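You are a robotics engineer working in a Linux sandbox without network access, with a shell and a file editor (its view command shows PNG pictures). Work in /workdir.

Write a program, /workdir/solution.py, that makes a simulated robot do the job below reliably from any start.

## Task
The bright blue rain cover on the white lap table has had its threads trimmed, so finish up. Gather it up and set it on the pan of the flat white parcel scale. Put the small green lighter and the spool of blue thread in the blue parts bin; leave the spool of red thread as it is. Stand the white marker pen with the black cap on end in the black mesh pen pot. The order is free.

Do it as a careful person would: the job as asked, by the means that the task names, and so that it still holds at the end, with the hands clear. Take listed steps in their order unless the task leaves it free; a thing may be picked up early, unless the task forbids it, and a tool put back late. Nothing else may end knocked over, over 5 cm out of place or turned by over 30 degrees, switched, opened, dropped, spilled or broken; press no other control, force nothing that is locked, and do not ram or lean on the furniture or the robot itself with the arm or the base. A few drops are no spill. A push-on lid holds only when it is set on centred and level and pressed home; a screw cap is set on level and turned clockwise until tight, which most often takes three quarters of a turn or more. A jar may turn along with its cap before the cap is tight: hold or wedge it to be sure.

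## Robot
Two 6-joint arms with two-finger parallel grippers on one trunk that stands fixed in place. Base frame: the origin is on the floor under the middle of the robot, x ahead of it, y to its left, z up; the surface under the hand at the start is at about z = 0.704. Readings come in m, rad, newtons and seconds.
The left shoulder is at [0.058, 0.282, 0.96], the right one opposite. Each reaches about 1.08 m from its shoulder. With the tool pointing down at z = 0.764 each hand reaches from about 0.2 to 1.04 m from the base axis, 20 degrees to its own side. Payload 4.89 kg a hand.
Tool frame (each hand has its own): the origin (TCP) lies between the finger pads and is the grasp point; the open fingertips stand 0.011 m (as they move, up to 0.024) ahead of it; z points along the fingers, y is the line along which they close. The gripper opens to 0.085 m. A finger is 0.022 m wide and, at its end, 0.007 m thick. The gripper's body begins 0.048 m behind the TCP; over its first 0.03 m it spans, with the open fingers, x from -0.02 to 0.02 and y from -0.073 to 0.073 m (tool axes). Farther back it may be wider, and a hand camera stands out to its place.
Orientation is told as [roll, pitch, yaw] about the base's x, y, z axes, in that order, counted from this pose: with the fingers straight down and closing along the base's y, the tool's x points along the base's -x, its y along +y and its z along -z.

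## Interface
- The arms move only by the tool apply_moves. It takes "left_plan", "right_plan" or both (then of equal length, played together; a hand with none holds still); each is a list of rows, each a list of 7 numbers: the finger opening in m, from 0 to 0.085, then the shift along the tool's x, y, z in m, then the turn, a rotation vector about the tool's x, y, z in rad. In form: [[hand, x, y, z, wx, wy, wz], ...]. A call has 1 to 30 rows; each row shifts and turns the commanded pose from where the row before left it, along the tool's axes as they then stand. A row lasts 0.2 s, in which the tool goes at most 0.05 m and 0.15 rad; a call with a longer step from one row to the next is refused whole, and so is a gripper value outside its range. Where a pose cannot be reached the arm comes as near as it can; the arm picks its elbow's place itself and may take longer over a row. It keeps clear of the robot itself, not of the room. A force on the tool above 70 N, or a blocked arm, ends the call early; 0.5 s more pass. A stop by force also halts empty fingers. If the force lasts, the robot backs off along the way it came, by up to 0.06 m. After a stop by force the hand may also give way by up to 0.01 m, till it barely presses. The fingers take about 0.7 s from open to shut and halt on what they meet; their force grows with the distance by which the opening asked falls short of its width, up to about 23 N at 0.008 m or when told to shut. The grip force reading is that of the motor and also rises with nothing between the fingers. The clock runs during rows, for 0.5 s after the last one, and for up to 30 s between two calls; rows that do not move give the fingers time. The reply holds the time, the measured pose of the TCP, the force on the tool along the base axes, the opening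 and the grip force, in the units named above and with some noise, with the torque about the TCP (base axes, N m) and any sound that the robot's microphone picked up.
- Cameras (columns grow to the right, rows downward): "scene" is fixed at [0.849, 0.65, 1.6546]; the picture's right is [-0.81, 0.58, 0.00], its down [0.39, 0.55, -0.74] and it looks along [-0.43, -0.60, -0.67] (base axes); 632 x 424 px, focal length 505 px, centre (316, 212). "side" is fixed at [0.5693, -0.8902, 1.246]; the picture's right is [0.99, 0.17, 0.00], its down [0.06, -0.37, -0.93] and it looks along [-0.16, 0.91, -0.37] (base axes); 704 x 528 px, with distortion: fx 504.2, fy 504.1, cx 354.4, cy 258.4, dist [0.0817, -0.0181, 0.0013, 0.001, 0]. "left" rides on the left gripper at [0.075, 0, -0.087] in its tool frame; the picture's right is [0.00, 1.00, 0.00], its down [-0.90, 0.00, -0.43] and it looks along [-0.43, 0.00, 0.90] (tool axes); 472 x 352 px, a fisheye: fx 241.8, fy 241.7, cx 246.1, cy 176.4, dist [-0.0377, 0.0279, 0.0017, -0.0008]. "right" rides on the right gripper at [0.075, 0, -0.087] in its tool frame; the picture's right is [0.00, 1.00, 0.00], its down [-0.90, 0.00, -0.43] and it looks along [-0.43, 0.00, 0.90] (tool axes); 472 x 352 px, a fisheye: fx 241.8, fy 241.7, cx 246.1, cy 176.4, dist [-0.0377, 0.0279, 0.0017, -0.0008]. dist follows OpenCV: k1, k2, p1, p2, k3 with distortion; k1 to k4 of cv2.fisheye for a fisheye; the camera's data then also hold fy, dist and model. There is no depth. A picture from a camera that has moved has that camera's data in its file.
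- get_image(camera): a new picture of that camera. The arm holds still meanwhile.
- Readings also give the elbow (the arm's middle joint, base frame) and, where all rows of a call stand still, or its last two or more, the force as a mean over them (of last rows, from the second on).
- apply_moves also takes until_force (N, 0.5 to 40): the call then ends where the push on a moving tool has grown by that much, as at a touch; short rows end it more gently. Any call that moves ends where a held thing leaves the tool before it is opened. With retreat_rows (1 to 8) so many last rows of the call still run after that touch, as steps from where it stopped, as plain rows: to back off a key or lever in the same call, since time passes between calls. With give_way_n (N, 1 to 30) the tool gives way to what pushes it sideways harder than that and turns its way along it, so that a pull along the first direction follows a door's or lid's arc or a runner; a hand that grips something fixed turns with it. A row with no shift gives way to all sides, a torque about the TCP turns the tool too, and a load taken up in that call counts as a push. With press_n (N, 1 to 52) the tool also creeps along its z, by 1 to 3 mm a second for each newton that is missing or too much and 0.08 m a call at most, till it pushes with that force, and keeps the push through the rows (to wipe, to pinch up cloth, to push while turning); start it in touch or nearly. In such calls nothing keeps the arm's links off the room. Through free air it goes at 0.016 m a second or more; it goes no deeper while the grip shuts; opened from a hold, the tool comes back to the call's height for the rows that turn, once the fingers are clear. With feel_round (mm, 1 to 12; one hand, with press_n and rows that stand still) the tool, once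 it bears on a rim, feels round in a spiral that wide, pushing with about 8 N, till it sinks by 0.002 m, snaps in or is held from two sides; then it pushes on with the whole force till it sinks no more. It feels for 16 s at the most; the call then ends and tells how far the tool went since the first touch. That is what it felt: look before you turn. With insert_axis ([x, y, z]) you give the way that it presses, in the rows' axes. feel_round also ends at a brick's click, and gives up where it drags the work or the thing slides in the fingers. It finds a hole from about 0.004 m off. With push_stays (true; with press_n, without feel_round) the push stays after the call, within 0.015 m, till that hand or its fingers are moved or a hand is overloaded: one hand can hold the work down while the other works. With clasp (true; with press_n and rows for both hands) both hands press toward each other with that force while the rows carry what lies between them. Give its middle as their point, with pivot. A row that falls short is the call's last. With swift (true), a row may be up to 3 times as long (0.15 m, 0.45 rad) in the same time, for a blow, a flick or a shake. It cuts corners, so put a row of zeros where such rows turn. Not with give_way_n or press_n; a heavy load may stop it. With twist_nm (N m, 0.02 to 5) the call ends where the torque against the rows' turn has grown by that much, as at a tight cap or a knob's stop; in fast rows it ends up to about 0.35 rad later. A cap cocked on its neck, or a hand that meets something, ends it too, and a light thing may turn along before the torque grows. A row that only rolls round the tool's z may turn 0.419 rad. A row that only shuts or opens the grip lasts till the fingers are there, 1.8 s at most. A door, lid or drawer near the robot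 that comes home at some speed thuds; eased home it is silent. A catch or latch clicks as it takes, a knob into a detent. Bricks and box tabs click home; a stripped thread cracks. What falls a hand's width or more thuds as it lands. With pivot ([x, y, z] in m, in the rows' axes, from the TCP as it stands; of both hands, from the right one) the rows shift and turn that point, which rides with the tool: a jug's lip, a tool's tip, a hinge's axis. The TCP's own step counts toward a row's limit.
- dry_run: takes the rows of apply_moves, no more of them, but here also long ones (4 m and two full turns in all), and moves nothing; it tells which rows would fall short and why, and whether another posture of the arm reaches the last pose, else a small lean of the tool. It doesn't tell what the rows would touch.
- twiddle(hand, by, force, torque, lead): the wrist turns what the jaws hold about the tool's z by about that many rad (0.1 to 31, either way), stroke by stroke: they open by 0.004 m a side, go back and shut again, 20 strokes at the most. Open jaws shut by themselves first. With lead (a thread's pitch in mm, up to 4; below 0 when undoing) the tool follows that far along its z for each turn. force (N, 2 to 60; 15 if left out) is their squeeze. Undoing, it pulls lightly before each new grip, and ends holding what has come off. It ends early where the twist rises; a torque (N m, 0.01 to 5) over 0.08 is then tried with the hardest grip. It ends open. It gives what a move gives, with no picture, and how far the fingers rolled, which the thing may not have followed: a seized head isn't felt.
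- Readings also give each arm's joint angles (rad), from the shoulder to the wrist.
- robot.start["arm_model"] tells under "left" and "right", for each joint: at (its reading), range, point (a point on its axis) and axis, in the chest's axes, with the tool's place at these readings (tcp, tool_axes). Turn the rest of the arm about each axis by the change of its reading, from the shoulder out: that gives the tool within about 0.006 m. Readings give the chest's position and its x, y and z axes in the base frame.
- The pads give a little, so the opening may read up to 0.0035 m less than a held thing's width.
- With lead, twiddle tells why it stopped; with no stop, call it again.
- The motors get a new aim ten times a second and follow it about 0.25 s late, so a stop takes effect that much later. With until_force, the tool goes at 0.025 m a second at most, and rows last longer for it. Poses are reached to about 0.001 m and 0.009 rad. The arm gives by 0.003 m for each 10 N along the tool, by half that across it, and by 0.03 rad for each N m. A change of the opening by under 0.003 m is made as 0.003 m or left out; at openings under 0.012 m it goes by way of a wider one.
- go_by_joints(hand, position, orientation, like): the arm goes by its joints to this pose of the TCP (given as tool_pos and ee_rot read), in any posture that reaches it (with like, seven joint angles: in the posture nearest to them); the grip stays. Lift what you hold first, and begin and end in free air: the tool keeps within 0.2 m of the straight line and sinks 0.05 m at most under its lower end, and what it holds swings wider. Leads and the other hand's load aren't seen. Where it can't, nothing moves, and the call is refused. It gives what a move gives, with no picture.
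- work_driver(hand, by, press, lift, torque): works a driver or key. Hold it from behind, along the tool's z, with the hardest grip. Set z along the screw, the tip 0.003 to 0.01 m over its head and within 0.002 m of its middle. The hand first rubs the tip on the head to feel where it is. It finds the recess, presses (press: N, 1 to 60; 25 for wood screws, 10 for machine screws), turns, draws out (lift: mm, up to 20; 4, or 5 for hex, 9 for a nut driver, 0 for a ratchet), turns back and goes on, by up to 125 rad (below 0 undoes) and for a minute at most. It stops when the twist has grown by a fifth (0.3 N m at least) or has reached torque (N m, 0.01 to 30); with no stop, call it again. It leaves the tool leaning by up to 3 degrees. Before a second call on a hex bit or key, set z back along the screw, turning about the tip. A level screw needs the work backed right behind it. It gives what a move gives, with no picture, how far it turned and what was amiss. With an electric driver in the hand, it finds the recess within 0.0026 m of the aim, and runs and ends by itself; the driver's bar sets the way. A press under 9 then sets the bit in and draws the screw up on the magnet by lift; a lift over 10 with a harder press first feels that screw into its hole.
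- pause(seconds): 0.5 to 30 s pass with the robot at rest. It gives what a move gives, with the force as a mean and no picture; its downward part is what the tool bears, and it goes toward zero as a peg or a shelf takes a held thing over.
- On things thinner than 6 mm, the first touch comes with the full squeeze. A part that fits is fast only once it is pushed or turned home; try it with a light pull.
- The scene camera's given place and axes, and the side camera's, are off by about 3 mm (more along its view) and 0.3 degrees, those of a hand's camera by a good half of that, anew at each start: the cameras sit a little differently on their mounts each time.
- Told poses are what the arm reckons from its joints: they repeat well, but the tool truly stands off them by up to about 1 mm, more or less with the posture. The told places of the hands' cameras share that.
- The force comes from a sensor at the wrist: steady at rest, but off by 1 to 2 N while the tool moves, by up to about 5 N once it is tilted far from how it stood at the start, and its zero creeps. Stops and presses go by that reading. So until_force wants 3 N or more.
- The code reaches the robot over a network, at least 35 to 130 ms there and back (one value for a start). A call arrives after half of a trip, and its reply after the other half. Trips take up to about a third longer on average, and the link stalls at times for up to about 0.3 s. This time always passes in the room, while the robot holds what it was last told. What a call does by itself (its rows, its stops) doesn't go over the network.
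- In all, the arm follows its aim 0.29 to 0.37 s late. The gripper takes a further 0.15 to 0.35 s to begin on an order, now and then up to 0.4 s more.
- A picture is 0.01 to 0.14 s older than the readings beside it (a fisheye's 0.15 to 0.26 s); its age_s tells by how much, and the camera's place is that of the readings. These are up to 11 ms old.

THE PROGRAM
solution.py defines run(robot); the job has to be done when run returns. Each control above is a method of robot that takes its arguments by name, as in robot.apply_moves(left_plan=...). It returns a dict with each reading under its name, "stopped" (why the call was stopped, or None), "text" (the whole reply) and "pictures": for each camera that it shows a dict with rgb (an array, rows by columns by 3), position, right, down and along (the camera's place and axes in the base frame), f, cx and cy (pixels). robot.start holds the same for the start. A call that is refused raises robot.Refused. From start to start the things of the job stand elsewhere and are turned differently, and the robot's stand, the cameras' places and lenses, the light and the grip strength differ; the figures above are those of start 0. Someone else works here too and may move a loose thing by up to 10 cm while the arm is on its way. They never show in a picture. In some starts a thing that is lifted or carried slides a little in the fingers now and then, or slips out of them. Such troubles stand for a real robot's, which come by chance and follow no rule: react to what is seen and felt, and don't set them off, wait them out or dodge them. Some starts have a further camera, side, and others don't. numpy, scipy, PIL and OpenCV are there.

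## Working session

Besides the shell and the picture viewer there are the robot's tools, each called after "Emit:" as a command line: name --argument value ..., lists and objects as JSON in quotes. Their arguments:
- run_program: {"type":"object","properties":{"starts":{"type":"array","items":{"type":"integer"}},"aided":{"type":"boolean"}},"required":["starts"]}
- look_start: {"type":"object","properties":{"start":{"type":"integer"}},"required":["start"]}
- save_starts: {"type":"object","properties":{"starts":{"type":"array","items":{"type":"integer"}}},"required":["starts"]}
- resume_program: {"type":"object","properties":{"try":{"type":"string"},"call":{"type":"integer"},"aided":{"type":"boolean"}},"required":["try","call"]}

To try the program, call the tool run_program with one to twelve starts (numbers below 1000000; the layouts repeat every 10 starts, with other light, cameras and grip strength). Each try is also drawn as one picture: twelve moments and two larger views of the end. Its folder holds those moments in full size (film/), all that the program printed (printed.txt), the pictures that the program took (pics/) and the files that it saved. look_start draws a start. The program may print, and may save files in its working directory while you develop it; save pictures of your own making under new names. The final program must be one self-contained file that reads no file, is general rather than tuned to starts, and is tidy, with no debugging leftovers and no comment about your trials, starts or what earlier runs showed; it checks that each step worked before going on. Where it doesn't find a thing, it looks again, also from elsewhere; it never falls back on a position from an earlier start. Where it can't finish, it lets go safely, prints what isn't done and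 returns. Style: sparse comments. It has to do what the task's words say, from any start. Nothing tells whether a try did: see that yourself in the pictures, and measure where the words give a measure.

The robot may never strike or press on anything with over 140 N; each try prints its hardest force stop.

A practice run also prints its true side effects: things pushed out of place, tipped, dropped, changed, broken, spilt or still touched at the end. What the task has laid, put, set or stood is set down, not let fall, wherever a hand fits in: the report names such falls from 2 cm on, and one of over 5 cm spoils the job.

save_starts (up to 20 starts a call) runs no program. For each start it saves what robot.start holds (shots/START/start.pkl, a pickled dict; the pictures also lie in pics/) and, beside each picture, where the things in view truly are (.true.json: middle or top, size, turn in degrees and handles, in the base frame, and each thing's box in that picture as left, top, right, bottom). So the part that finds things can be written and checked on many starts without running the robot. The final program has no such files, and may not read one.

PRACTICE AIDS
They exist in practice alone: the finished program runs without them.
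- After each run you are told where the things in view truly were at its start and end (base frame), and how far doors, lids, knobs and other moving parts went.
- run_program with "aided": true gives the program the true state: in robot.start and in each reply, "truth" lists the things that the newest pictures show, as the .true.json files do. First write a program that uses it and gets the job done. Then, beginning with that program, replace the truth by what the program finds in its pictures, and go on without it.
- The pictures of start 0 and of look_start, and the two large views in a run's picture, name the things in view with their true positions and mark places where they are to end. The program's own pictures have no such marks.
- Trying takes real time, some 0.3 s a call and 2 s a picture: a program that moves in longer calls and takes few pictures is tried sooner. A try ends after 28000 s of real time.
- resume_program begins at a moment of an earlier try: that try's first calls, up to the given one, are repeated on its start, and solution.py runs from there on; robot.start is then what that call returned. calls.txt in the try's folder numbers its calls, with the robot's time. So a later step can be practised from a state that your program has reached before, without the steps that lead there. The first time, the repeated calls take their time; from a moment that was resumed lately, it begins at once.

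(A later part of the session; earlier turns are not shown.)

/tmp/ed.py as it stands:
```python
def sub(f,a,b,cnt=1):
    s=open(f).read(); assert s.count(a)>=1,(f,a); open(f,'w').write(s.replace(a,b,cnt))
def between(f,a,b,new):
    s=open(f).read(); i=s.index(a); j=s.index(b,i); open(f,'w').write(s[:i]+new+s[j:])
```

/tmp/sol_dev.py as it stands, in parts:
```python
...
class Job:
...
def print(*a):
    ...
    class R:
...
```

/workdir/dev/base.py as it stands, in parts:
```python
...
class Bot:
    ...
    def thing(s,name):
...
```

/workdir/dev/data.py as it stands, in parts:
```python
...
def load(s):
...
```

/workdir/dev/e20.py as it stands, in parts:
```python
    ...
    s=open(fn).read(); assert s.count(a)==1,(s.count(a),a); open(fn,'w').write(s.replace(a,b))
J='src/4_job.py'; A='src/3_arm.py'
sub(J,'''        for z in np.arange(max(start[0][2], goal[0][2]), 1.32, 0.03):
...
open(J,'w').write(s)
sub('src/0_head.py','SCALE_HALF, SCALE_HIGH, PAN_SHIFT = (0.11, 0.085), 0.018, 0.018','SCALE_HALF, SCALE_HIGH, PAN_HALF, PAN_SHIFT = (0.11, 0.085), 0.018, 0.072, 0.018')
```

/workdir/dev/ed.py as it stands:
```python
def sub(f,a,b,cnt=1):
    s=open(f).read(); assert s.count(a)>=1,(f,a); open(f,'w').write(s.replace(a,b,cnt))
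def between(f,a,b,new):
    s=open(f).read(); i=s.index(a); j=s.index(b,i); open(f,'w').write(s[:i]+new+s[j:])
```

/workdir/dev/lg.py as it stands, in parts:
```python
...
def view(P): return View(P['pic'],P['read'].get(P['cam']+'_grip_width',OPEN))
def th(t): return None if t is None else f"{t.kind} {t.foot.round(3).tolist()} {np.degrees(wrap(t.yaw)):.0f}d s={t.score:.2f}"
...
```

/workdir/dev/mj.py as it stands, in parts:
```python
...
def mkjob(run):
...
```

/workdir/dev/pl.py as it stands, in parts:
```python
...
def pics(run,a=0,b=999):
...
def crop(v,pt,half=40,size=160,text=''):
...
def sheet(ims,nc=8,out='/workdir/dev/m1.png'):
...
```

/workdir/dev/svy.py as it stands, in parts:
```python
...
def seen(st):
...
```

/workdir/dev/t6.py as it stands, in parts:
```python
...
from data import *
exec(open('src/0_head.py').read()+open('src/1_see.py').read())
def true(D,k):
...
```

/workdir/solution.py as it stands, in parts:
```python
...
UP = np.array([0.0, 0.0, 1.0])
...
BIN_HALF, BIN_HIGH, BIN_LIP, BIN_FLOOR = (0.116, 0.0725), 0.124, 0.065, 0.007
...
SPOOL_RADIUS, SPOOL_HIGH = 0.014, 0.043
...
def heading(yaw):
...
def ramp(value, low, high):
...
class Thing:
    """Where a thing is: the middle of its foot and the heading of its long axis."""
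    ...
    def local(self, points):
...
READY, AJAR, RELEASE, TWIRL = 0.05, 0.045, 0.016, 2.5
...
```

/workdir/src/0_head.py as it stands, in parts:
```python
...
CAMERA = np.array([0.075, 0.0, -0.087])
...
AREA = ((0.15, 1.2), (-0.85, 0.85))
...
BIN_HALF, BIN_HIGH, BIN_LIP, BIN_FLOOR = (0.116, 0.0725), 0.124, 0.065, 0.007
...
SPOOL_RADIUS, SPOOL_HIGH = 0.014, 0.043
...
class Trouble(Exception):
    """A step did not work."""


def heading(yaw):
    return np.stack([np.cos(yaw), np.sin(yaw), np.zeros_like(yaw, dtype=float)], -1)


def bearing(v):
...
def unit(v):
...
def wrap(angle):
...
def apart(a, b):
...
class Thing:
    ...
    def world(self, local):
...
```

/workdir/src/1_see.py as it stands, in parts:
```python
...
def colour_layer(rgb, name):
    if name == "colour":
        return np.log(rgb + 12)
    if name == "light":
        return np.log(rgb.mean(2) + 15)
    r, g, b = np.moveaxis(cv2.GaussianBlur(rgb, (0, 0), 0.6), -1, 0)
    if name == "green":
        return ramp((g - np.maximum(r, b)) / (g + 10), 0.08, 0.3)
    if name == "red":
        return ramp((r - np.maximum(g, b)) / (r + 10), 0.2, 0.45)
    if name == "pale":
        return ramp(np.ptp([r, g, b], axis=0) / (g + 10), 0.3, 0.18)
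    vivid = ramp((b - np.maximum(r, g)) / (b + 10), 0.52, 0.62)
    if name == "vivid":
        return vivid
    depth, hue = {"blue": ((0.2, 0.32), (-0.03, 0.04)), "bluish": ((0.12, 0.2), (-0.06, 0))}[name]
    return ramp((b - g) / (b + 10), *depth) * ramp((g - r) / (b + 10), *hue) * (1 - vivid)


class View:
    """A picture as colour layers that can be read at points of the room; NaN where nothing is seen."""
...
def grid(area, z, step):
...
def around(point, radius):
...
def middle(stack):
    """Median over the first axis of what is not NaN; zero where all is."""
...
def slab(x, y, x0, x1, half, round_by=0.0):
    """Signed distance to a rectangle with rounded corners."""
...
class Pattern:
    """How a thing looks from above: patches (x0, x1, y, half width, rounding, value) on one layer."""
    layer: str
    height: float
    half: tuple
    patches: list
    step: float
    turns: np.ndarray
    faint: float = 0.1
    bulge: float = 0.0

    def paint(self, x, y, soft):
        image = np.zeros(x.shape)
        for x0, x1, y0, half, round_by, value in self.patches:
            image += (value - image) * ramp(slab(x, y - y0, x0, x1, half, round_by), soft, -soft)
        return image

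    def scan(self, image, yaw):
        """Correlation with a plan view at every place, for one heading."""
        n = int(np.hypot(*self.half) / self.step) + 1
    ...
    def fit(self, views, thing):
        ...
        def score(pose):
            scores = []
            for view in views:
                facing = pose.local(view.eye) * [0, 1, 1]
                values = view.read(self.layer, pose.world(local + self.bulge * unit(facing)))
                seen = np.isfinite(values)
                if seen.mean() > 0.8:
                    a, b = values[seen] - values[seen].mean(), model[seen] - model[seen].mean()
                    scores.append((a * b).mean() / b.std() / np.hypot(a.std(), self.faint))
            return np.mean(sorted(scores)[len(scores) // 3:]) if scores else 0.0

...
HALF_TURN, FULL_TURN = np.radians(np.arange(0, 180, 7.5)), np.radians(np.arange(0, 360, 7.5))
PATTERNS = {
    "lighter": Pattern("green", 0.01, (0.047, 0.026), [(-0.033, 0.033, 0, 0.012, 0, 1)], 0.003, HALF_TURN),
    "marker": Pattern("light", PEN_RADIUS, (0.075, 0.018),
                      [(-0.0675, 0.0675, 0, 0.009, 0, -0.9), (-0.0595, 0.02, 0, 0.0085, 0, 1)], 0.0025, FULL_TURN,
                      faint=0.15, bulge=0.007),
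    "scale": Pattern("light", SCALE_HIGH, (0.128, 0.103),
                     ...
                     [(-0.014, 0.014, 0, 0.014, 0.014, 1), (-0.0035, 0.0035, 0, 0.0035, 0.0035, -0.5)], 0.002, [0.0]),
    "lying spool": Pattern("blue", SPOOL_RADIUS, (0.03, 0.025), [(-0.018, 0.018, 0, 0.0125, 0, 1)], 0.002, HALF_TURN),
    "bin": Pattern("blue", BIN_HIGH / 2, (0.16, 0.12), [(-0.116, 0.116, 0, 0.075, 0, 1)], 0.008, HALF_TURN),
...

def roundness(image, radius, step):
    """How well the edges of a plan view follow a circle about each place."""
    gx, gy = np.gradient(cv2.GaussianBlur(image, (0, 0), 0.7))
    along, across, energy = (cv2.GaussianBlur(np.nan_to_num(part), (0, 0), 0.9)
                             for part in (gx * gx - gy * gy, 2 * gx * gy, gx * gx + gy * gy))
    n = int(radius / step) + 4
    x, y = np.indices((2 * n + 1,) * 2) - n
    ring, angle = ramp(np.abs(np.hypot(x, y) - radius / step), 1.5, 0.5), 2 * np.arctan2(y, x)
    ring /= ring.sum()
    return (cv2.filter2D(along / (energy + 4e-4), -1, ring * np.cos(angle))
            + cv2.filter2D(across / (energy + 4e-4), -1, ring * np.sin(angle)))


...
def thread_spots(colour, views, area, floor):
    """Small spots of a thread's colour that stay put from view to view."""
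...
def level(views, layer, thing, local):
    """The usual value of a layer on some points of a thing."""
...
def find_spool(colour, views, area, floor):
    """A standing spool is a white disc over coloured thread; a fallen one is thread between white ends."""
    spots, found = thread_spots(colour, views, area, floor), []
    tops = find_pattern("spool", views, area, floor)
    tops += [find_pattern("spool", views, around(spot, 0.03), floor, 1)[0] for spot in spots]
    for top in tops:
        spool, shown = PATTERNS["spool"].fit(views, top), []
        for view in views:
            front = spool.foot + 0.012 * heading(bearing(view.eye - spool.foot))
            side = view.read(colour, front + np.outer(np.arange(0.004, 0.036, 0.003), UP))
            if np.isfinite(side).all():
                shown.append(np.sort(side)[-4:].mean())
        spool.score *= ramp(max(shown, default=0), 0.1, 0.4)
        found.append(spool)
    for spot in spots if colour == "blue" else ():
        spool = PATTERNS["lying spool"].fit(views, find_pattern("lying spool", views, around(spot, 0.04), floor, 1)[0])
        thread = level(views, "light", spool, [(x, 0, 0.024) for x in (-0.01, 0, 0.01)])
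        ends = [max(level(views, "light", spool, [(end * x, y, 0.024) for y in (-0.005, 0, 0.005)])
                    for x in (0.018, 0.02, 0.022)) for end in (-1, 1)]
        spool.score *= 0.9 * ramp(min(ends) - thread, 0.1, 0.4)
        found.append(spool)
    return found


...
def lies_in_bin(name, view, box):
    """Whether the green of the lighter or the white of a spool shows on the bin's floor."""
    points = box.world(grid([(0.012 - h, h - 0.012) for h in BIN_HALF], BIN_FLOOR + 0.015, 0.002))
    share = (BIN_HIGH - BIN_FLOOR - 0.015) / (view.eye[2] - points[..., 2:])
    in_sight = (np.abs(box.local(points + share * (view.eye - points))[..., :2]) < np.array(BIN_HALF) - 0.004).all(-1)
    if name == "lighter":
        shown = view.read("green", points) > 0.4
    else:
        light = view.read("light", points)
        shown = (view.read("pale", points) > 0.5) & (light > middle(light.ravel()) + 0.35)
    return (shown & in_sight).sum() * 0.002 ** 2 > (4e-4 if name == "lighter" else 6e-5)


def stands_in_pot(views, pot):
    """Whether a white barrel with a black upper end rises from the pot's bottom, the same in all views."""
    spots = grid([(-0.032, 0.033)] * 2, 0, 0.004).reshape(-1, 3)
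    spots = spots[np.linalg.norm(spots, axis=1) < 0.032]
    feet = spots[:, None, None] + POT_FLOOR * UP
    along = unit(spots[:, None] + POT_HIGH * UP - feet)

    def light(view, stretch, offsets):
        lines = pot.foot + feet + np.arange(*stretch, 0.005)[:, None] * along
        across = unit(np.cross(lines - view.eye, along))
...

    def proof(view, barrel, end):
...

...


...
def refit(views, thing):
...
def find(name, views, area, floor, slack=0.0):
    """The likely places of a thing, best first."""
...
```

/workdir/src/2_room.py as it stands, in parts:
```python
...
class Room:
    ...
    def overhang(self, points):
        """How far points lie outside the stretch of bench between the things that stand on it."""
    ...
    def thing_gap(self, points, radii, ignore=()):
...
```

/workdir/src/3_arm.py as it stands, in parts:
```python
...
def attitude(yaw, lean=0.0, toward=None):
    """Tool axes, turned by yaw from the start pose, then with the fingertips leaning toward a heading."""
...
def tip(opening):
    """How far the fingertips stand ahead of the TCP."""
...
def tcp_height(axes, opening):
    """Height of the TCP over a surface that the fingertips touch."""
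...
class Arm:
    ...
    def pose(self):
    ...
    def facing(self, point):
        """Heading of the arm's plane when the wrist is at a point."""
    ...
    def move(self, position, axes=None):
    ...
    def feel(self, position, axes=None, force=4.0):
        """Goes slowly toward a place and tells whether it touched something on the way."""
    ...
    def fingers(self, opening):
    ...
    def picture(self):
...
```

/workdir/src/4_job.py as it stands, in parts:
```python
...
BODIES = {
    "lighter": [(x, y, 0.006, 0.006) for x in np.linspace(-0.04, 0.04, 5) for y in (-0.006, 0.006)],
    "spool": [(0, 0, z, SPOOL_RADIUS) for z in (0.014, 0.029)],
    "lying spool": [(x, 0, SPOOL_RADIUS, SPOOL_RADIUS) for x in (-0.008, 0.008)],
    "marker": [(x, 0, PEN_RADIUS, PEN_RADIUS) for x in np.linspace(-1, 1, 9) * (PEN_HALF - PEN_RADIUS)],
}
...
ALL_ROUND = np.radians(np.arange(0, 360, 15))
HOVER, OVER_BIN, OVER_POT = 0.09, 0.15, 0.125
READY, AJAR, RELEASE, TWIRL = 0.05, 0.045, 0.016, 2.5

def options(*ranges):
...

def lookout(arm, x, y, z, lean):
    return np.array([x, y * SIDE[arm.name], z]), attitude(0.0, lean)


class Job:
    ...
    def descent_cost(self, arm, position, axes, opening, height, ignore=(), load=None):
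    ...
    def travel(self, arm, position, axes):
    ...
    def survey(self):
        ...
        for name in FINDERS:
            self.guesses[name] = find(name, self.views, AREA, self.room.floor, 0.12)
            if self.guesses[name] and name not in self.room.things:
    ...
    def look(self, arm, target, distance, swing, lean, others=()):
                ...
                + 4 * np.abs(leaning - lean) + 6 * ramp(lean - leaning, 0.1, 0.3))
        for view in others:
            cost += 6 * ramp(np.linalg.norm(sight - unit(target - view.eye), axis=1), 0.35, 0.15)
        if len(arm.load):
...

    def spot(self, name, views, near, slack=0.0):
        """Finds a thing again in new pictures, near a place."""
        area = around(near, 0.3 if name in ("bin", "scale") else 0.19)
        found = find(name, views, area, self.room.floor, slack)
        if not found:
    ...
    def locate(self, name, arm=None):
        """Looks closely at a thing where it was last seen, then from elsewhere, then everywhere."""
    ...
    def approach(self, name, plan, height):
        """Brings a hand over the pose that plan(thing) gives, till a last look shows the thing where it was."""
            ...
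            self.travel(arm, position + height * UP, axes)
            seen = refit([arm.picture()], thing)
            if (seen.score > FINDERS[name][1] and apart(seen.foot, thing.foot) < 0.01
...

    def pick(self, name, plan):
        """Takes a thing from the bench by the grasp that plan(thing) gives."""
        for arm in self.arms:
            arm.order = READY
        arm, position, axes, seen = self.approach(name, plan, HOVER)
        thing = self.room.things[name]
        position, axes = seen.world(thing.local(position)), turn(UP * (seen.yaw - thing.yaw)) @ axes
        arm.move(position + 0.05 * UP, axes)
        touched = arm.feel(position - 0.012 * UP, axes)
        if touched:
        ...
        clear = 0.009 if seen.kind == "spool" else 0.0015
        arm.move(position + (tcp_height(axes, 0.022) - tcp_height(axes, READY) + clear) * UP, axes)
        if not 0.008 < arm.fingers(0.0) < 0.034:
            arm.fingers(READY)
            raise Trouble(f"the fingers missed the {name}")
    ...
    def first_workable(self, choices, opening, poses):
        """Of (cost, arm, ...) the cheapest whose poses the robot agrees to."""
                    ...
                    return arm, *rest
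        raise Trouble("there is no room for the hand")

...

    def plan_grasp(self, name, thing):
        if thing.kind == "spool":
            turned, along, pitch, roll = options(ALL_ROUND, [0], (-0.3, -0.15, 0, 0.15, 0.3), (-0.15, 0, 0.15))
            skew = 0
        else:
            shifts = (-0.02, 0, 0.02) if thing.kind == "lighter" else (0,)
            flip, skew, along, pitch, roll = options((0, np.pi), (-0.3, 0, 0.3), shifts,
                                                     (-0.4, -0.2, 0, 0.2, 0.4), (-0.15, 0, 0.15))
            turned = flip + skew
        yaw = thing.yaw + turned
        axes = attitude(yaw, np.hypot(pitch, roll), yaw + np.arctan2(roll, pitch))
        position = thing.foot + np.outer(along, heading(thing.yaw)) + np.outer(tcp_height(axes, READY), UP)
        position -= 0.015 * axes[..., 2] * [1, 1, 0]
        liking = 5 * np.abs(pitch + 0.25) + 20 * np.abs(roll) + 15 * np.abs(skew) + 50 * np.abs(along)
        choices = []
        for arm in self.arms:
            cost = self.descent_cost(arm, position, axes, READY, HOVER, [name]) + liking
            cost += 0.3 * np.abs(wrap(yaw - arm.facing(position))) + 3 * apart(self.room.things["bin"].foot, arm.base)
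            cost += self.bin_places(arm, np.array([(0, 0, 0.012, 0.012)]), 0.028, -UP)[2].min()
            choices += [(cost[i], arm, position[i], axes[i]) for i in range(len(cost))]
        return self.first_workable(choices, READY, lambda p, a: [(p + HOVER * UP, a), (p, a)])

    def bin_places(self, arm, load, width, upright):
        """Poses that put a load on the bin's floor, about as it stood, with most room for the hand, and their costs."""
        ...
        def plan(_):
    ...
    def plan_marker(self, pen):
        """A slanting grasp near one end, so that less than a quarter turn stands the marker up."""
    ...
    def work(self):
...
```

View /workdir/dev/m1.png

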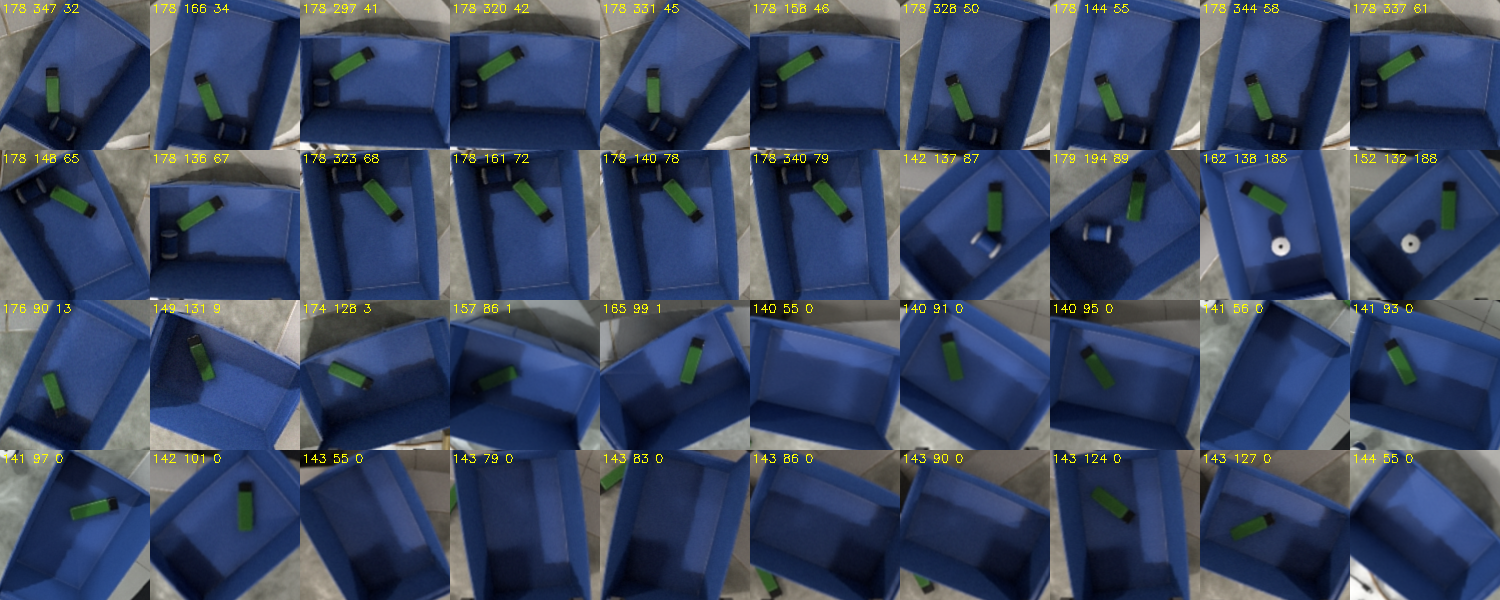

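```bash
cd /workdir && cp -r src /tmp/src_v3 && cp solution.py /tmp/final_v3.py && python - <<'E'
exec(open('dev/ed.py').read())
f='src/1_see.py'
sub(f,'''        return ramp(np.ptp([r, g, b], axis=0) / (g + 10), 0.3, 0.18)''','''        return ramp((np.min([r, g, b], 0) + 12) / (np.max([r, g, b], 0) + 12), 0.6, 0.8)''')
between(f,'''    if name == "lighter":
        shown''','def stands_in_pot','''    if name == "lighter":
        return (in_sight & (view.read("green", points) > 0.4)).sum() > 100
    red = np.where(in_sight, view.read("colour", points)[..., 0], np.nan)
    red -= ndimage.median_filter(np.nan_to_num(red, nan=middle(red.ravel())), 21)
    return ((red > 0.5) & (view.read("pale", points) > 0.45)).sum() > 16


''')
sub(f,'''def roundness(''','''def through_bin(box, eye, points):
    """Whether the sight lines to points meet the bin, and whether the points lie in it."""
    size, start = np.array([*BIN_HALF, BIN_HIGH]) + 0.004, box.local(eye)
    way = box.local(points) - start + 1e-9
    a, b = (-size - start) / way, (size - start) / way
    enter, leave = np.minimum(a, b).max(-1), np.maximum(a, b).min(-1)
    return enter < np.minimum(leave, 1), (enter < 1) & (leave > 1)


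class PastBin:
    """A view in which the bin's blue is left out, and what the bin hides is not seen."""

    def __init__(self, view, box):
        self.view, self.box, self.eye = view, box, view.eye

    def read(self, layer, points):
        values = self.view.read(layer, points)
        met, inside = through_bin(self.box, self.eye, points)
        values[met & ~inside] = np.nan
        if layer == "blue":
            values[inside] = 0
        return values


def roundness(''')
sub(f,'''        spool.score *= ramp(max(shown, default=0), 0.1, 0.4)
''','''        white = min(level(views, "pale", spool, [0.008 * way + SPOOL_HIGH * UP]) for way in heading(np.arange(6.0)))
        spool.score *= ramp(max(shown, default=0), 0.1, 0.4) * ramp(white, 0.2, 0.6)
''')
E
cat > dev/t33.py <<'E'
exec(open('/workdir/dev/pl.py').read())
D=pickle.load(open('/tmp/bin.pkl','rb')); seen=set(); bad=[]
for run,p,foot,yaw,old in D:
    if old or (run.endswith('178') and p['n']>=136): seen.add(run)
    if lies_in_bin('spool',View(p,READY),Thing('bin',foot,yaw))!=(run in seen): bad.append((run,p['n'],run in seen))
print(len(D),'wrong',bad)
E
python dev/t33.py
cat > dev/t31.py <<'E'
exec(open('/workdir/dev/pl.py').read())
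ims=[]; BX={'178':Thing('bin',np.array([0.858,0.284,0.7]),np.radians(-94)),'171':Thing('bin',np.array([0.326,0.391,0.7]),np.radians(-84))}
for run,a,b,near in (('018_start178',136,540,(0.9,0.2)),('018_start171',119,166,(0.43,0.3)),('018_start171',218,248,(0.43,0.3)),('018_start171',338,348,(0.43,0.3)),('018_start171',400,480,(0.43,0.3))):
    for p in pics(run,a,b):
        v=View(p,READY); box=BX[run[-3:]]
        if np.linalg.norm(v.eye-[*near,0.7])>0.5: continue
        F=find('spool',[PastBin(v,box)],around(near,0.22),0.7,0.12)[:1]
        for t in F:
            print(run[-3:],p['n'],th(t)); ims.append(crop(v,t.foot+0.02*UP,text=f"{run[-3:]} {p['n']} {t.kind[:2]} {t.score:.2f}"))
        tr=np.array([0.431,0.303,0.714])
        if not F and run.endswith('171') and not through_bin(box,v.eye,tr)[0]: ims.append(crop(v,tr,text=f"MISS {p['n']}"))
sheet(ims,10)
E
time python dev/t31.py
```

```text
236 wrong [('016_start158', 108, False), ('018_start178', 84, False)]
178 383 spool [0.802, 0.171, 0.7] 0d s=0.52
178 394 spool [0.808, 0.167, 0.7] 0d s=0.59
171 132 lying spool [0.431, 0.298, 0.7] 66d s=0.79
171 139 lying spool [0.435, 0.308, 0.7] 64d s=0.78
171 153 lying spool [0.431, 0.306, 0.7] 62d s=0.80
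171 160 lying spool [0.428, 0.297, 0.7] 62d s=0.76
171 221 lying spool [0.428, 0.298, 0.7] 62d s=0.77
171 338 lying spool [0.43, 0.306, 0.7] 61d s=0.80
171 347 lying spool [0.428, 0.299, 0.7] 63d s=0.77
171 406 lying spool [0.428, 0.299, 0.7] 62d s=0.77
171 438 lying spool [0.43, 0.305, 0.7] 61d s=0.80
171 452 lying spool [0.43, 0.305, 0.7] 61d s=0.79
real	1m2.513s
user	1m1.654s
sys	0m0.142s
```

View /workdir/dev/m1.png

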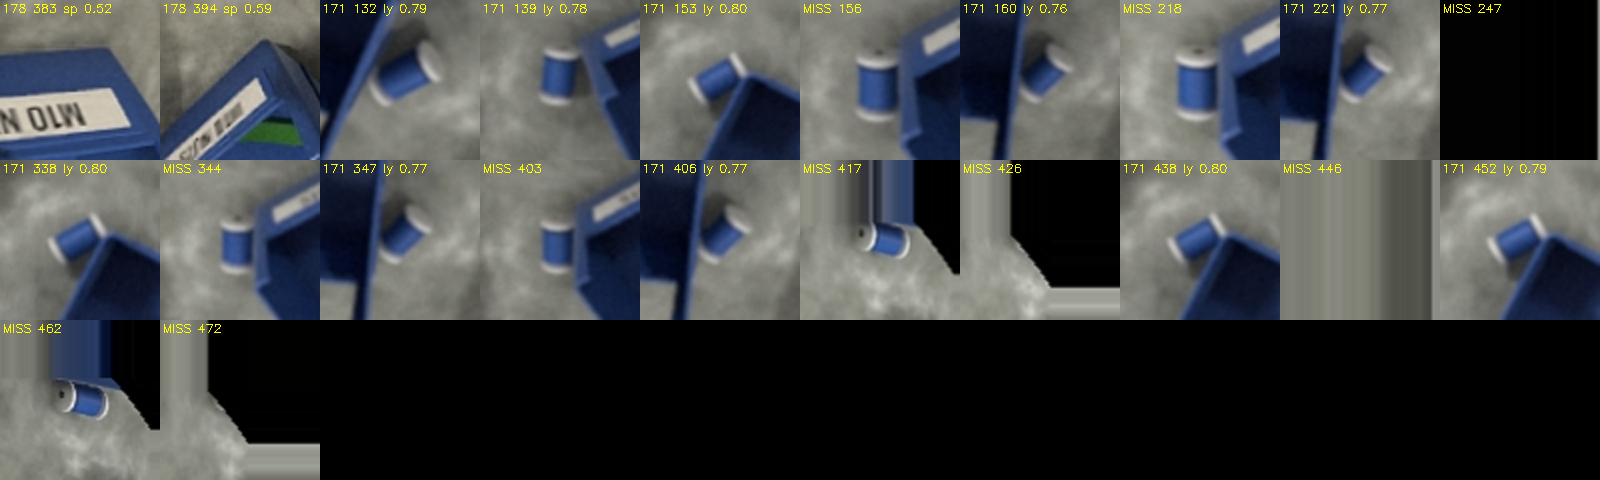

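```bash
cd /workdir && cat > dev/t34.py <<'E'
exec(open('/workdir/dev/pl.py').read())
D=pickle.load(open('/tmp/bin.pkl','rb')); seen=set(); R=[]
for run,p,foot,yaw,old in D:
    if old or (run.endswith('178') and p['n']>=136): seen.add(run)
    view=View(p,READY); box=Thing('bin',foot,yaw)
    points = box.world(grid([(0.012 - h, h - 0.012) for h in BIN_HALF], BIN_FLOOR + 0.015, 0.002))
    share = (BIN_HIGH - BIN_FLOOR - 0.015) / (view.eye[2] - points[..., 2:])
    ins = (np.abs(box.local(points + share * (view.eye - points))[..., :2]) < np.array(BIN_HALF) - 0.004).all(-1)
    c=view.read("colour", points)
    red = np.where(ins, c[..., 0], np.nan); red -= ndimage.median_filter(np.nan_to_num(red, nan=middle(red.ravel())), 21)
    pale=view.read('pale',points); green=view.read('green',points); g=np.nan_to_num(green)>0.3
    f=[((red>0.5)&(pale>0.45)).sum(),((red>0.5)&(pale>0.3)&(green<0.05)).sum()]+[((red>0.5)&(pale>q)&~ndimage.binary_dilation(g,iterations=n)).sum() for q,n in ((0.45,1),(0.45,2),(0.3,2),(0.1,2))]
    R.append((run in seen,f,crop(view,box.foot,75,300,f"{run[-3:]} {p['n']} {list(map(int,f))}")))
for lab in (True,False):
    F=np.array([r[1] for r in R if r[0]==lab]); F.sort(0); print(lab,len(F)); print(F[:4] if lab else F[-4:])
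sheet([r[2] for r in sorted((r for r in R if not r[0]),key=lambda r:-r[1][0])[:5]],5)
box=Thing('bin',np.array([0.326,0.391,0.7]),np.radians(-84)); tr=Thing('lying spool',np.array([0.431,0.303,0.7]),np.radians(62))
for n in (156,218,344,403):
    v=PastBin(View(pics('018_start171',n,n)[0],READY),box); P=PATTERNS['lying spool']
    local = grid([(-h, h) for h in P.half], P.height, P.step / 2).reshape(-1, 3)
    print(n,np.isfinite(v.read('blue',tr.world(local))).mean().round(2),th(P.fit([v],tr)),[round(apart(s,tr.foot),3) for s in thread_spots('blue',[v],around(tr.foot,0.19),0.7)])
E
python dev/t34.py
```

```text
True 69
[[43 39 33 33 39 53]
 [44 46 34 33 46 66]
 [47 59 44 43 57 67]
 [55 60 45 44 59 70]]
False 167
[[13  1  1  0  1  1]
 [14  2  1  1  1  1]
 [26  4  3  3  3  3]
 [40  6  6  5  5  5]]
156 0.74 lying spool [0.431, 0.303, 0.7] 62d s=0.00 [0.005, 0.269, 0.235, 0.209, 0.194]
218 0.74 lying spool [0.431, 0.303, 0.7] 62d s=0.00 [0.008, 0.269, 0.235, 0.209, 0.194]
344 0.74 lying spool [0.431, 0.303, 0.7] 62d s=0.00 [0.005, 0.173, 0.063, 0.269, 0.235]
403 0.74 lying spool [0.431, 0.303, 0.7] 62d s=0.00 [0.005, 0.143, 0.063, 0.269, 0.235]
```

View /workdir/dev/m1.png

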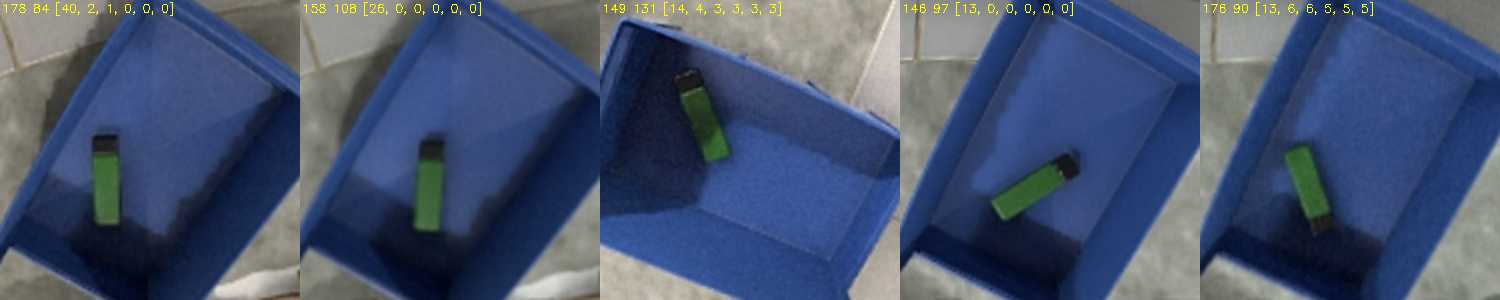

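```bash
cd /workdir && python - <<'E'
exec(open('dev/ed.py').read())
f='src/1_see.py'
between(f,'''    if name == "lighter":
        return (in_sight''','def stands_in_pot','''    green = view.read("green", points)
    if name == "lighter":
        return (in_sight & (green > 0.4)).sum() > 100
    red = np.where(in_sight, view.read("colour", points)[..., 0], np.nan)
    red -= ndimage.median_filter(np.nan_to_num(red, nan=middle(red.ravel())), 21)
    return ((red > 0.5) & (view.read("pale", points) > 0.15) & ~ndimage.maximum_filter(green > 0.15, 5)).sum() > 20


''')
sub(f,'''        if layer == "blue":
            values[inside] = 0''','''        if layer in ("blue", "pale"):
            values[inside] = 0''')
sub(f,'''"""A view in which the bin's blue is left out, and what the bin hides is not seen."""''','''"""A view in which the bin's own colours are left out, and what the bin hides is not seen."""''')
sub(f,'''    bulge: float = 0.0
''','''    bulge: float = 0.0
    in_sight: float = 0.8
''')
sub(f,'if seen.mean() > 0.8:','if seen.mean() > self.in_sight:')
sub(f,'''    "lying spool": Pattern("blue", SPOOL_RADIUS, (0.03, 0.025), [(-0.018, 0.018, 0, 0.0125, 0, 1)], 0.002, HALF_TURN),''','''    "lying spool": Pattern("blue", SPOOL_RADIUS, (0.03, 0.025), [(-0.018, 0.018, 0, 0.0125, 0, 1)], 0.002, HALF_TURN,
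                           in_sight=0.65),''')
f='src/4_job.py'
sub(f,'''find(name, self.views, AREA, self.room.floor, 0.12)''','''find(name, self.past_bin(name, self.views), AREA, self.room.floor, 0.12)''')
sub(f,'''    def spot(self, name, views, near, slack=0.0):
        """Finds a thing again in new pictures, near a place."""
        area = around(near, 0.3 if name in ("bin", "scale") else 0.19)
''','''    def past_bin(self, name, views):
        """The bin is as blue as the thread, so the spool is looked for past it."""
        box = self.room.things.get("bin")
        return [PastBin(view, box) for view in views] if box and name == "spool" else views

    def spot(self, name, views, near, slack=0.0):
        """Finds a thing again in new pictures, near a place."""
        views, area = self.past_bin(name, views), around(near, 0.3 if name in ("bin", "scale") else 0.19)
''')
sub(f,'''seen = refit([arm.picture()], thing)''','''seen = refit(self.past_bin(name, [arm.picture()]), thing)''')
sub(f,'''        for view in others:
            cost += 6''','''        if "bin" in self.room.things:
            cost += 5 * through_bin(self.room.things["bin"], position + axes @ CAMERA, target)[0]
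        for view in others:
            cost += 6''')
E
python dev/t33.py; ls /tmp/room_* ; cat dev/t24.py | head -40
```

```text
236 wrong []
/tmp/room_012_start120.pkl
/tmp/room_012_start121.pkl
/tmp/room_012_start122.pkl
/tmp/room_012_start123.pkl
/tmp/room_012_start124.pkl
/tmp/room_012_start125.pkl
/tmp/room_012_start126.pkl
/tmp/room_012_start127.pkl
/tmp/room_012_start128.pkl
/tmp/room_012_start129.pkl
exec(open('/workdir/dev/mj.py').read())
from multiprocessing import Pool
RG={'bin':((-0.06,0.07),(0.36,0.48)),'pot':((-0.11,0.1),(-0.46,-0.23)),'marker':((-0.1,0.1),(-0.38,-0.13)),'lighter':((-0.13,0.13),(0.15,0.3)),'spool':((-0.12,0.13),(0.12,0.37))}
FOOT={'bin':(0.117,0.075,0),'pot':(0.04,0.04,0.04),'marker':(0.0675,0.009,0),'lighter':(0.04,0.012,0),'spool':(0.014,0.014,0.014),'scale':(0.11,0.085,0.02),'bottle':(0.033,0.033,0.033)}
def outline(t):
    a,b,r=FOOT[t.kind]; g=grid([(-a,a+1e-6),(-b,b+1e-6)],0,0.004).reshape(-1,3); return t.world(g[slab(g[:,0],g[:,1],-a,a,b,r)<=0.001])
def gap(t,u):
    a,b,r=FOOT[u.kind]; l=u.local(outline(t)); return slab(l[:,0],l[:,1],-a,a,b,r).min()
def true_gaps(s):
    J=mkjob(f'012_start{s}')[1]; T=J.room.things
    return [round(min(gap(T[k],T[o]) for o in T if o!=k),3) for k in ('marker','lighter','spool')]
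def one(arg):
    s,seed=arg; rng=np.random.default_rng(seed); L,J=mkjob(f'012_start{s}'); sc=J.room.things['scale']
    while True:
        T={'scale':sc,'red spool':Thing('spool',sc.world([0.03,-0.44,0])),'b':Thing('bottle',sc.world([0.188,-0.428,0]))}
        for k,(X,Y) in RG.items():
            for _ in range(50):
                t=Thing(k,sc.world([rng.uniform(*X),rng.uniform(*Y),0]),rng.uniform(-3.14,3.14)*(k not in('pot','spool')))
                if all(gap(t,u)>0.025 for u in T.values()): T[k]=t; break
        if len(T)==8: break
    del T['b']; J.room.things=T; out=[]
    def fw(ch,o,poses):
        if not ch: raise Trouble()
        J.last=min(ch,key=lambda c:c[0]); return J.last[1:]
    J.first_workable=fw
    for n in ('lighter','spool','marker'):
        try:
            J.plan_marker(T[n]) if n=='marker' else J.plan_grasp(n,T[n]); out.append(round(J.last[0]))
        except Trouble: out.append(999)
    return s,seed,out,{k:(t.foot[:2].round(2).tolist(),round(np.degrees(t.yaw))) for k,t in T.items() if k in RG}
if __name__=='__main__':
    print([true_gaps(s) for s in range(120,130)])
    with Pool(4) as p: R=p.map(one,[(s,100*s+i) for s in (120,122,124,127,128) for i in range(20)])
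    C=np.array([r[2] for r in R]); print(np.percentile(C,[50,80,90,95,100],axis=0).T, (C>=100).sum(0))
    for r in R:
        if max(r[2])>=60: print(r[0],r[1],r[2],{k:v for k,v in r[3].items() if k in (('marker','pot') if r[2][2]>=60 else ('bin','lighter','spool'))})
```

```bash
cd /workdir && nproc && cat > dev/t35.py <<'E'
exec(open('/workdir/dev/mj.py').read())
from multiprocessing import Pool
FOOT={'bin':(0.117,0.0735,0),'pot':(0.04,0.04,0.04),'marker':(0.0675,0.009,0),'lighter':(0.04,0.012,0),'spool':(0.014,0.014,0.014),'lying spool':(0.0215,0.014,0),'scale':(0.11,0.085,0.02)}
def outline(t):
    a,b,r=FOOT[t.kind]; g=grid([(-a,a+1e-6),(-b,b+1e-6)],0,0.002).reshape(-1,3); return t.world(g[slab(g[:,0],g[:,1],-a,a,b,r)<=0.001])
def gap(t,u):
    a,b,r=FOOT[u.kind]; l=u.local(outline(t)); return slab(l[:,0],l[:,1],-a,a,b,r).min()
def scene(s,seed,kind,by):
    rng=np.random.default_rng(seed); L,J=mkjob(f'012_start{s}'); T=J.room.things; sc=T['scale']; name=kind.split()[-1]
    T.pop(name)
    if name!='lighter': T.pop('lighter')
    if name=='marker': T.pop('spool')
    while True:
        t=Thing(kind,T[by].foot+[*rng.uniform(-0.2,0.2,2),0],rng.uniform(-3.14,3.14)*(kind!='spool'))
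        if 0<gap(t,T[by])<0.02 and all(gap(t,u)>0 for u in T.values()) and -0.14<sc.local(t.foot)[0]<0.2: break
    T[name]=t; return J,name,t,gap(t,T[by])
def one(arg):
    J,name,t,g=scene(*arg)
    def fw(ch,o,poses):
        if not ch: raise Trouble()
        J.last=min(ch,key=lambda c:c[0]); return J.last[1:]
    J.first_workable=fw
    try: J.plan_marker(t) if name=='marker' else J.plan_grasp(name,t); c=round(J.last[0])
    except Trouble: c=999
    return c
if __name__=='__main__':
    with Pool(3) as p:
        for kind,by in (('lighter','bin'),('spool','bin'),('lying spool','bin'),('marker','pot'),('marker','scale'),('lighter','scale'),('lying spool','scale')):
            C=np.array(p.map(one,[(s,100*s+i,kind,by) for s in range(120,130) for i in range(3)])); print(kind,by,'infeasible',(C>=100).sum(),'of',len(C),np.sort(C[C<100])[::3],flush=True)
E
time python dev/t35.py
```

```text
2
lighter bin infeasible 7 of 30 [12 13 14 15 19 22 25 35]
spool bin infeasible 5 of 30 [12 19 21 22 24 26 28 30 41]
lying spool bin infeasible 13 of 30 [14 21 25 29 32 34]
marker pot infeasible 0 of 30 [ 3  4  4  5  8  9 11 12 15 22]
marker scale infeasible 0 of 30 [ 3  3  4  4  5  9 10 13 18 23]
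lighter scale infeasible 2 of 30 [10 10 11 11 11 11 12 15 19 32]
lying spool scale infeasible 10 of 30 [11 11 12 17 18 21 33]
real	1m16.274s
user	2m18.934s
sys	0m4.035s
```

```bash
cd /workdir && python - <<'E'
exec(open('dev/ed.py').read())
f='src/4_job.py'
sub(f,'READY, AJAR, RELEASE, TWIRL = 0.05, 0.045, 0.016, 2.5','READY, WIDE, AJAR, RELEASE, TWIRL = 0.05, 0.066, 0.045, 0.016, 2.5')
between(f,'    def plan_grasp(self','    def bin_places(','''    def plan_grasp(self, name, thing):
        """The handiest grasp that has room. A fallen spool may also be taken by its ends."""
        turns, skews, shift = {"spool": (ALL_ROUND, [0], 0.005), "lighter": (ALL_ROUND[::12], (-0.3, 0, 0.3), 0.02),
                               "lying spool": (ALL_ROUND[::6], (-0.3, 0, 0.3), 0.007)}[thing.kind]
        turned, skew, along, pitch, roll = options(turns, skews, (-shift, 0, shift), np.arange(-0.6, 0.61, 0.2),
                                                   np.arange(-0.3, 0.31, 0.15))
        yaw = thing.yaw + turned + skew
        axes = attitude(yaw, np.hypot(pitch, roll), yaw + np.arctan2(roll, pitch))
        gapes = gape(thing, axes)
        position = thing.foot + along[:, None] * heading(yaw - skew) + np.outer(tcp_height(axes, gapes), UP)
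        position -= 0.015 * axes[..., 2] * [1, 1, 0]
        liking = (5 * np.abs(pitch + 0.25) + 20 * np.abs(roll) + 15 * np.abs(skew) + np.abs(along) / shift
                  + 2 * (gapes > READY))
        choices = []
        for arm, opening in product(self.arms, set(gapes)):
            p, a, cost = (values[gapes == opening] for values in (position, axes, liking))
            cost += self.descent_cost(arm, p, a, opening, HOVER, [name])
            cost += 0.3 * np.abs(wrap(bearing(-a[..., 0]) - arm.facing(p))) + 3 * apart(self.room.things["bin"].foot, arm.base)
            cost += self.bin_places(arm, np.array([(0, 0, 0.012, 0.012)]), opening - 0.022, -UP)[2].min()
            choices += [(cost[i], arm, p[i], a[i]) for i in range(len(cost))]
        return self.first_workable(choices, READY, lambda p, a: [(p + HOVER * UP, a), (p, a)])

''')
sub(f,'''def lookout(''','''def gape(thing, axes):
    """How far the fingers open to go round a thing."""
    return np.where((thing.kind == "lying spool") & (np.abs(axes[..., 1] @ heading(thing.yaw)) > 0.7), WIDE, READY)


def lookout(''')
sub(f,'''        arm.move(position + 0.05 * UP, axes)
        touched''','''        arm.order = opening = float(gape(seen, axes))
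        arm.move(position + 0.05 * UP, axes)
        touched''')
sub(f,'''(tcp_height(axes, 0.022) - tcp_height(axes, READY) + clear) * UP, axes)
        if not 0.008 < arm.fingers(0.0) < 0.034:
            arm.fingers(READY)''','''(tcp_height(axes, opening - 0.028) - tcp_height(axes, opening) + clear) * UP, axes)
        if not 0.008 < arm.fingers(0.0) < opening - 0.016:
            arm.fingers(opening)''')
E
sed -i "s/,('marker','pot'),('marker','scale')//; s/Pool(3)/Pool(2)/" dev/t35.py; time python dev/t35.py
```

```text
lighter bin infeasible 5 of 30 [12 13 14 15 17 21 23 29 43]
spool bin infeasible 1 of 30 [12 14 15 16 18 19 22 24 25 31]
lying spool bin infeasible 2 of 30 [14 15 16 18 20 22 24 25 31 36]
lighter scale infeasible 0 of 30 [10 10 11 11 11 11 12 13 19 26]
lying spool scale infeasible 0 of 30 [11 11 12 13 14 15 15 17 19 22]
real	1m33.417s
user	2m52.092s
sys	0m3.029s
```

```bash
cd /workdir; python - <<'E'
exec(open('dev/ed.py').read())
f='src/4_job.py'
sub('src/0_head.py','''    """A step did not work."""
''','''    """A step did not work."""


class NoRoom(Trouble):
    """The hand does not fit in."""
''')
sub(f,'raise Trouble("there is no room for the hand")','raise NoRoom("there is no room for the hand")')
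between(f,'''        turns, skews, shift = {''','''        yaw = thing.yaw + turned + skew''','''        turns, skews, shift, tilt = GRASPS[thing.kind]
        turned, skew, along, pitch, roll = options(turns, skews, (-shift, 0, shift), np.arange(-0.6, 0.61, 0.2),
                                                   np.arange(-tilt, tilt + 0.01, 0.15))
''')
sub(f,'''HOVER, OVER_BIN''','''# Ways to take a thing: turns of the hand, skews, the most shift along the pads and the most tilt across them.
GRASPS = {"lighter": (ALL_ROUND[::12], (-0.3, 0, 0.3), 0.02, 0.15), "spool": (ALL_ROUND, (0,), 0.005, 0.3),
          "lying spool": (ALL_ROUND[::6], (-0.3, 0, 0.3), 0.007, 0.3)}
HOVER, OVER_BIN''')
sub(f,'''    def pick(self, name, plan):
        """Takes a thing from the bench by the grasp that plan(thing) gives."""
        for arm in self.arms:
            arm.order = READY
        arm, position, axes, seen = self.approach(name, plan, HOVER)
''','''    def draw_clear(self, name):
        """Drags a thing that lies too close to another into the open, with the shut fingertips on its top."""
        thing = self.room.things[name]
        body, ways = np.array(BODIES[thing.kind]), heading(ALL_ROUND)
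        path = thing.world(body[:, :3]) + ways[:, None, None] * np.array([0.02, DRAG])[:, None, None]
        gain = self.room.thing_gap(path, body[:, 3], [name]).sum(1)
        way = ways[np.argmax(gain - np.maximum(self.room.overhang(thing.foot + DRAG * ways), 0) / 2)]
        yaw, lean, out = options(bearing(way) + ALL_ROUND, np.arange(0, 0.61, 0.1), (0, 0.002, 0.004))
        axes = attitude(yaw, lean, bearing(-way))
        position = (thing.foot + np.outer(out, way) - tip(0.0) * axes[..., 2] * [1, 1, 0]
                    + np.outer(body[:, 2:].sum(1).max() + tcp_height(axes, 0.0), UP))
        choices = []
        for arm in self.arms:
            cost = self.descent_cost(arm, position, axes, 0.0, HOVER, [name]) + 20 * lean + 1000 * out
            choices += [(cost[i], arm, position[i], axes[i]) for i in range(len(cost))]
        arm, position, axes = self.first_workable(choices, 0.0, lambda p, a: [(p + HOVER * UP, a), (p, a),
                                                                              (p + DRAG * way, a)])
        arm.fingers(0.0)
        self.travel(arm, position + HOVER * UP, axes)
        arm.move(position + 0.03 * UP, axes)
        if arm.feel(position - 0.015 * UP, axes) and arm.pose[0][2] < position[2] + 0.009:
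            arm.feel(arm.pose[0] + DRAG * way, axes, 15.0)
        arm.move(arm.pose[0] + HOVER * UP)
        arm.fingers(READY)

    def pick(self, name, plan):
        """Takes a thing from the bench by the grasp that plan(thing) gives."""
        for arm in self.arms:
            arm.order = READY
        try:
            arm, position, axes, seen = self.approach(name, plan, HOVER)
        except NoRoom:
            self.draw_clear(name)
            self.locate(name)
            arm, position, axes, seen = self.approach(name, plan, HOVER)
''')
sub(f,'HOVER, OVER_BIN, OVER_POT = 0.09, 0.15, 0.125','HOVER, OVER_BIN, OVER_POT, DRAG = 0.09, 0.15, 0.125, 0.045')
E
cat > dev/t36.py <<'E'
exec(open('/workdir/dev/t35.py').read().split("def one")[0])
def one(arg):
    J,name,t,g=scene(*arg)
    def fw(ch,o,poses):
        J.last=min(ch,key=lambda c:c[0]); J.way=poses(*J.last[2:]); raise NoRoom()
    J.first_workable=fw
    try: J.plan_grasp(name,t)
    except NoRoom: c=J.last[0]
    if c<100: return None
    try: J.draw_clear(name)
    except NoRoom: pass
    d=J.last[0]; w=J.way[2][0]-J.way[1][0]; lean=np.arccos(-J.last[3][2,2]); xw=abs(J.last[3][:,0]@unit(w))
    t.foot=t.foot+w; g2=gap(t,J.room.things[arg[3]])
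    try: J.plan_grasp(name,t)
    except NoRoom: c2=J.last[0]
    return f"{arg[0]} gap {g:.3f} grasp {c:.0f} drag {d:.0f} lean {lean:.1f} x.way {xw:.1f} -> gap {g2:.3f} grasp {c2:.0f}"
if __name__=='__main__':
    with Pool(2) as p:
        for kind,by in (('lighter','bin'),('spool','bin'),('lying spool','bin')):
            print(kind); print('\n'.join(r for r in p.map(one,[(s,100*s+i,kind,by) for s in range(120,130) for i in range(5)]) if r),flush=True)
E
time python dev/t36.py
```

```text
lighter
122 gap 0.006 grasp 134 drag 17 lean 0.2 x.way 0.8 -> gap 0.051 grasp 23
123 gap 0.018 grasp 132 drag 8 lean 0.3 x.way 0.7 -> gap 0.061 grasp 13
124 gap 0.012 grasp 133 drag 8 lean 0.0 x.way 1.0 -> gap 0.056 grasp 30
124 gap 0.014 grasp 131 drag 1 lean 0.0 x.way 1.0 -> gap 0.059 grasp 12
124 gap 0.018 grasp 123 drag 111 lean 0.0 x.way 1.0 -> gap 0.062 grasp 121
125 gap 0.018 grasp 130 drag 4 lean 0.1 x.way 1.0 -> gap 0.062 grasp 17
127 gap 0.001 grasp 123 drag 115 lean 0.0 x.way 1.0 -> gap 0.046 grasp 122
127 gap 0.000 grasp 123 drag 117 lean 0.3 x.way 0.8 -> gap 0.045 grasp 122
129 gap 0.005 grasp 130 drag 9 lean 0.2 x.way 1.0 -> gap 0.050 grasp 15
129 gap 0.004 grasp 131 drag 14 lean 0.2 x.way 1.0 -> gap 0.049 grasp 19
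spool
127 gap 0.001 grasp 132 drag 126 lean 0.1 x.way 1.0 -> gap 0.046 grasp 122
127 gap 0.011 grasp 127 drag 116 lean 0.1 x.way 1.0 -> gap 0.056 grasp 122
128 gap 0.000 grasp 131 drag 121 lean 0.0 x.way 1.0 -> gap 0.045 grasp 36
lying spool
127 gap 0.018 grasp 123 drag 111 lean 0.0 x.way 1.0 -> gap 0.063 grasp 122
127 gap 0.016 grasp 123 drag 113 lean 0.1 x.way 1.0 -> gap 0.060 grasp 122
127 gap 0.004 grasp 133 drag 118 lean 0.2 x.way 1.0 -> gap 0.048 grasp 122
127 gap 0.018 grasp 123 drag 113 lean 0.0 x.way 1.0 -> gap 0.062 grasp 122
128 gap 0.003 grasp 132 drag 16 lean 0.0 x.way 1.0 -> gap 0.048 grasp 35
real	1m40.300s
user	3m0.618s
sys	0m3.397s
```

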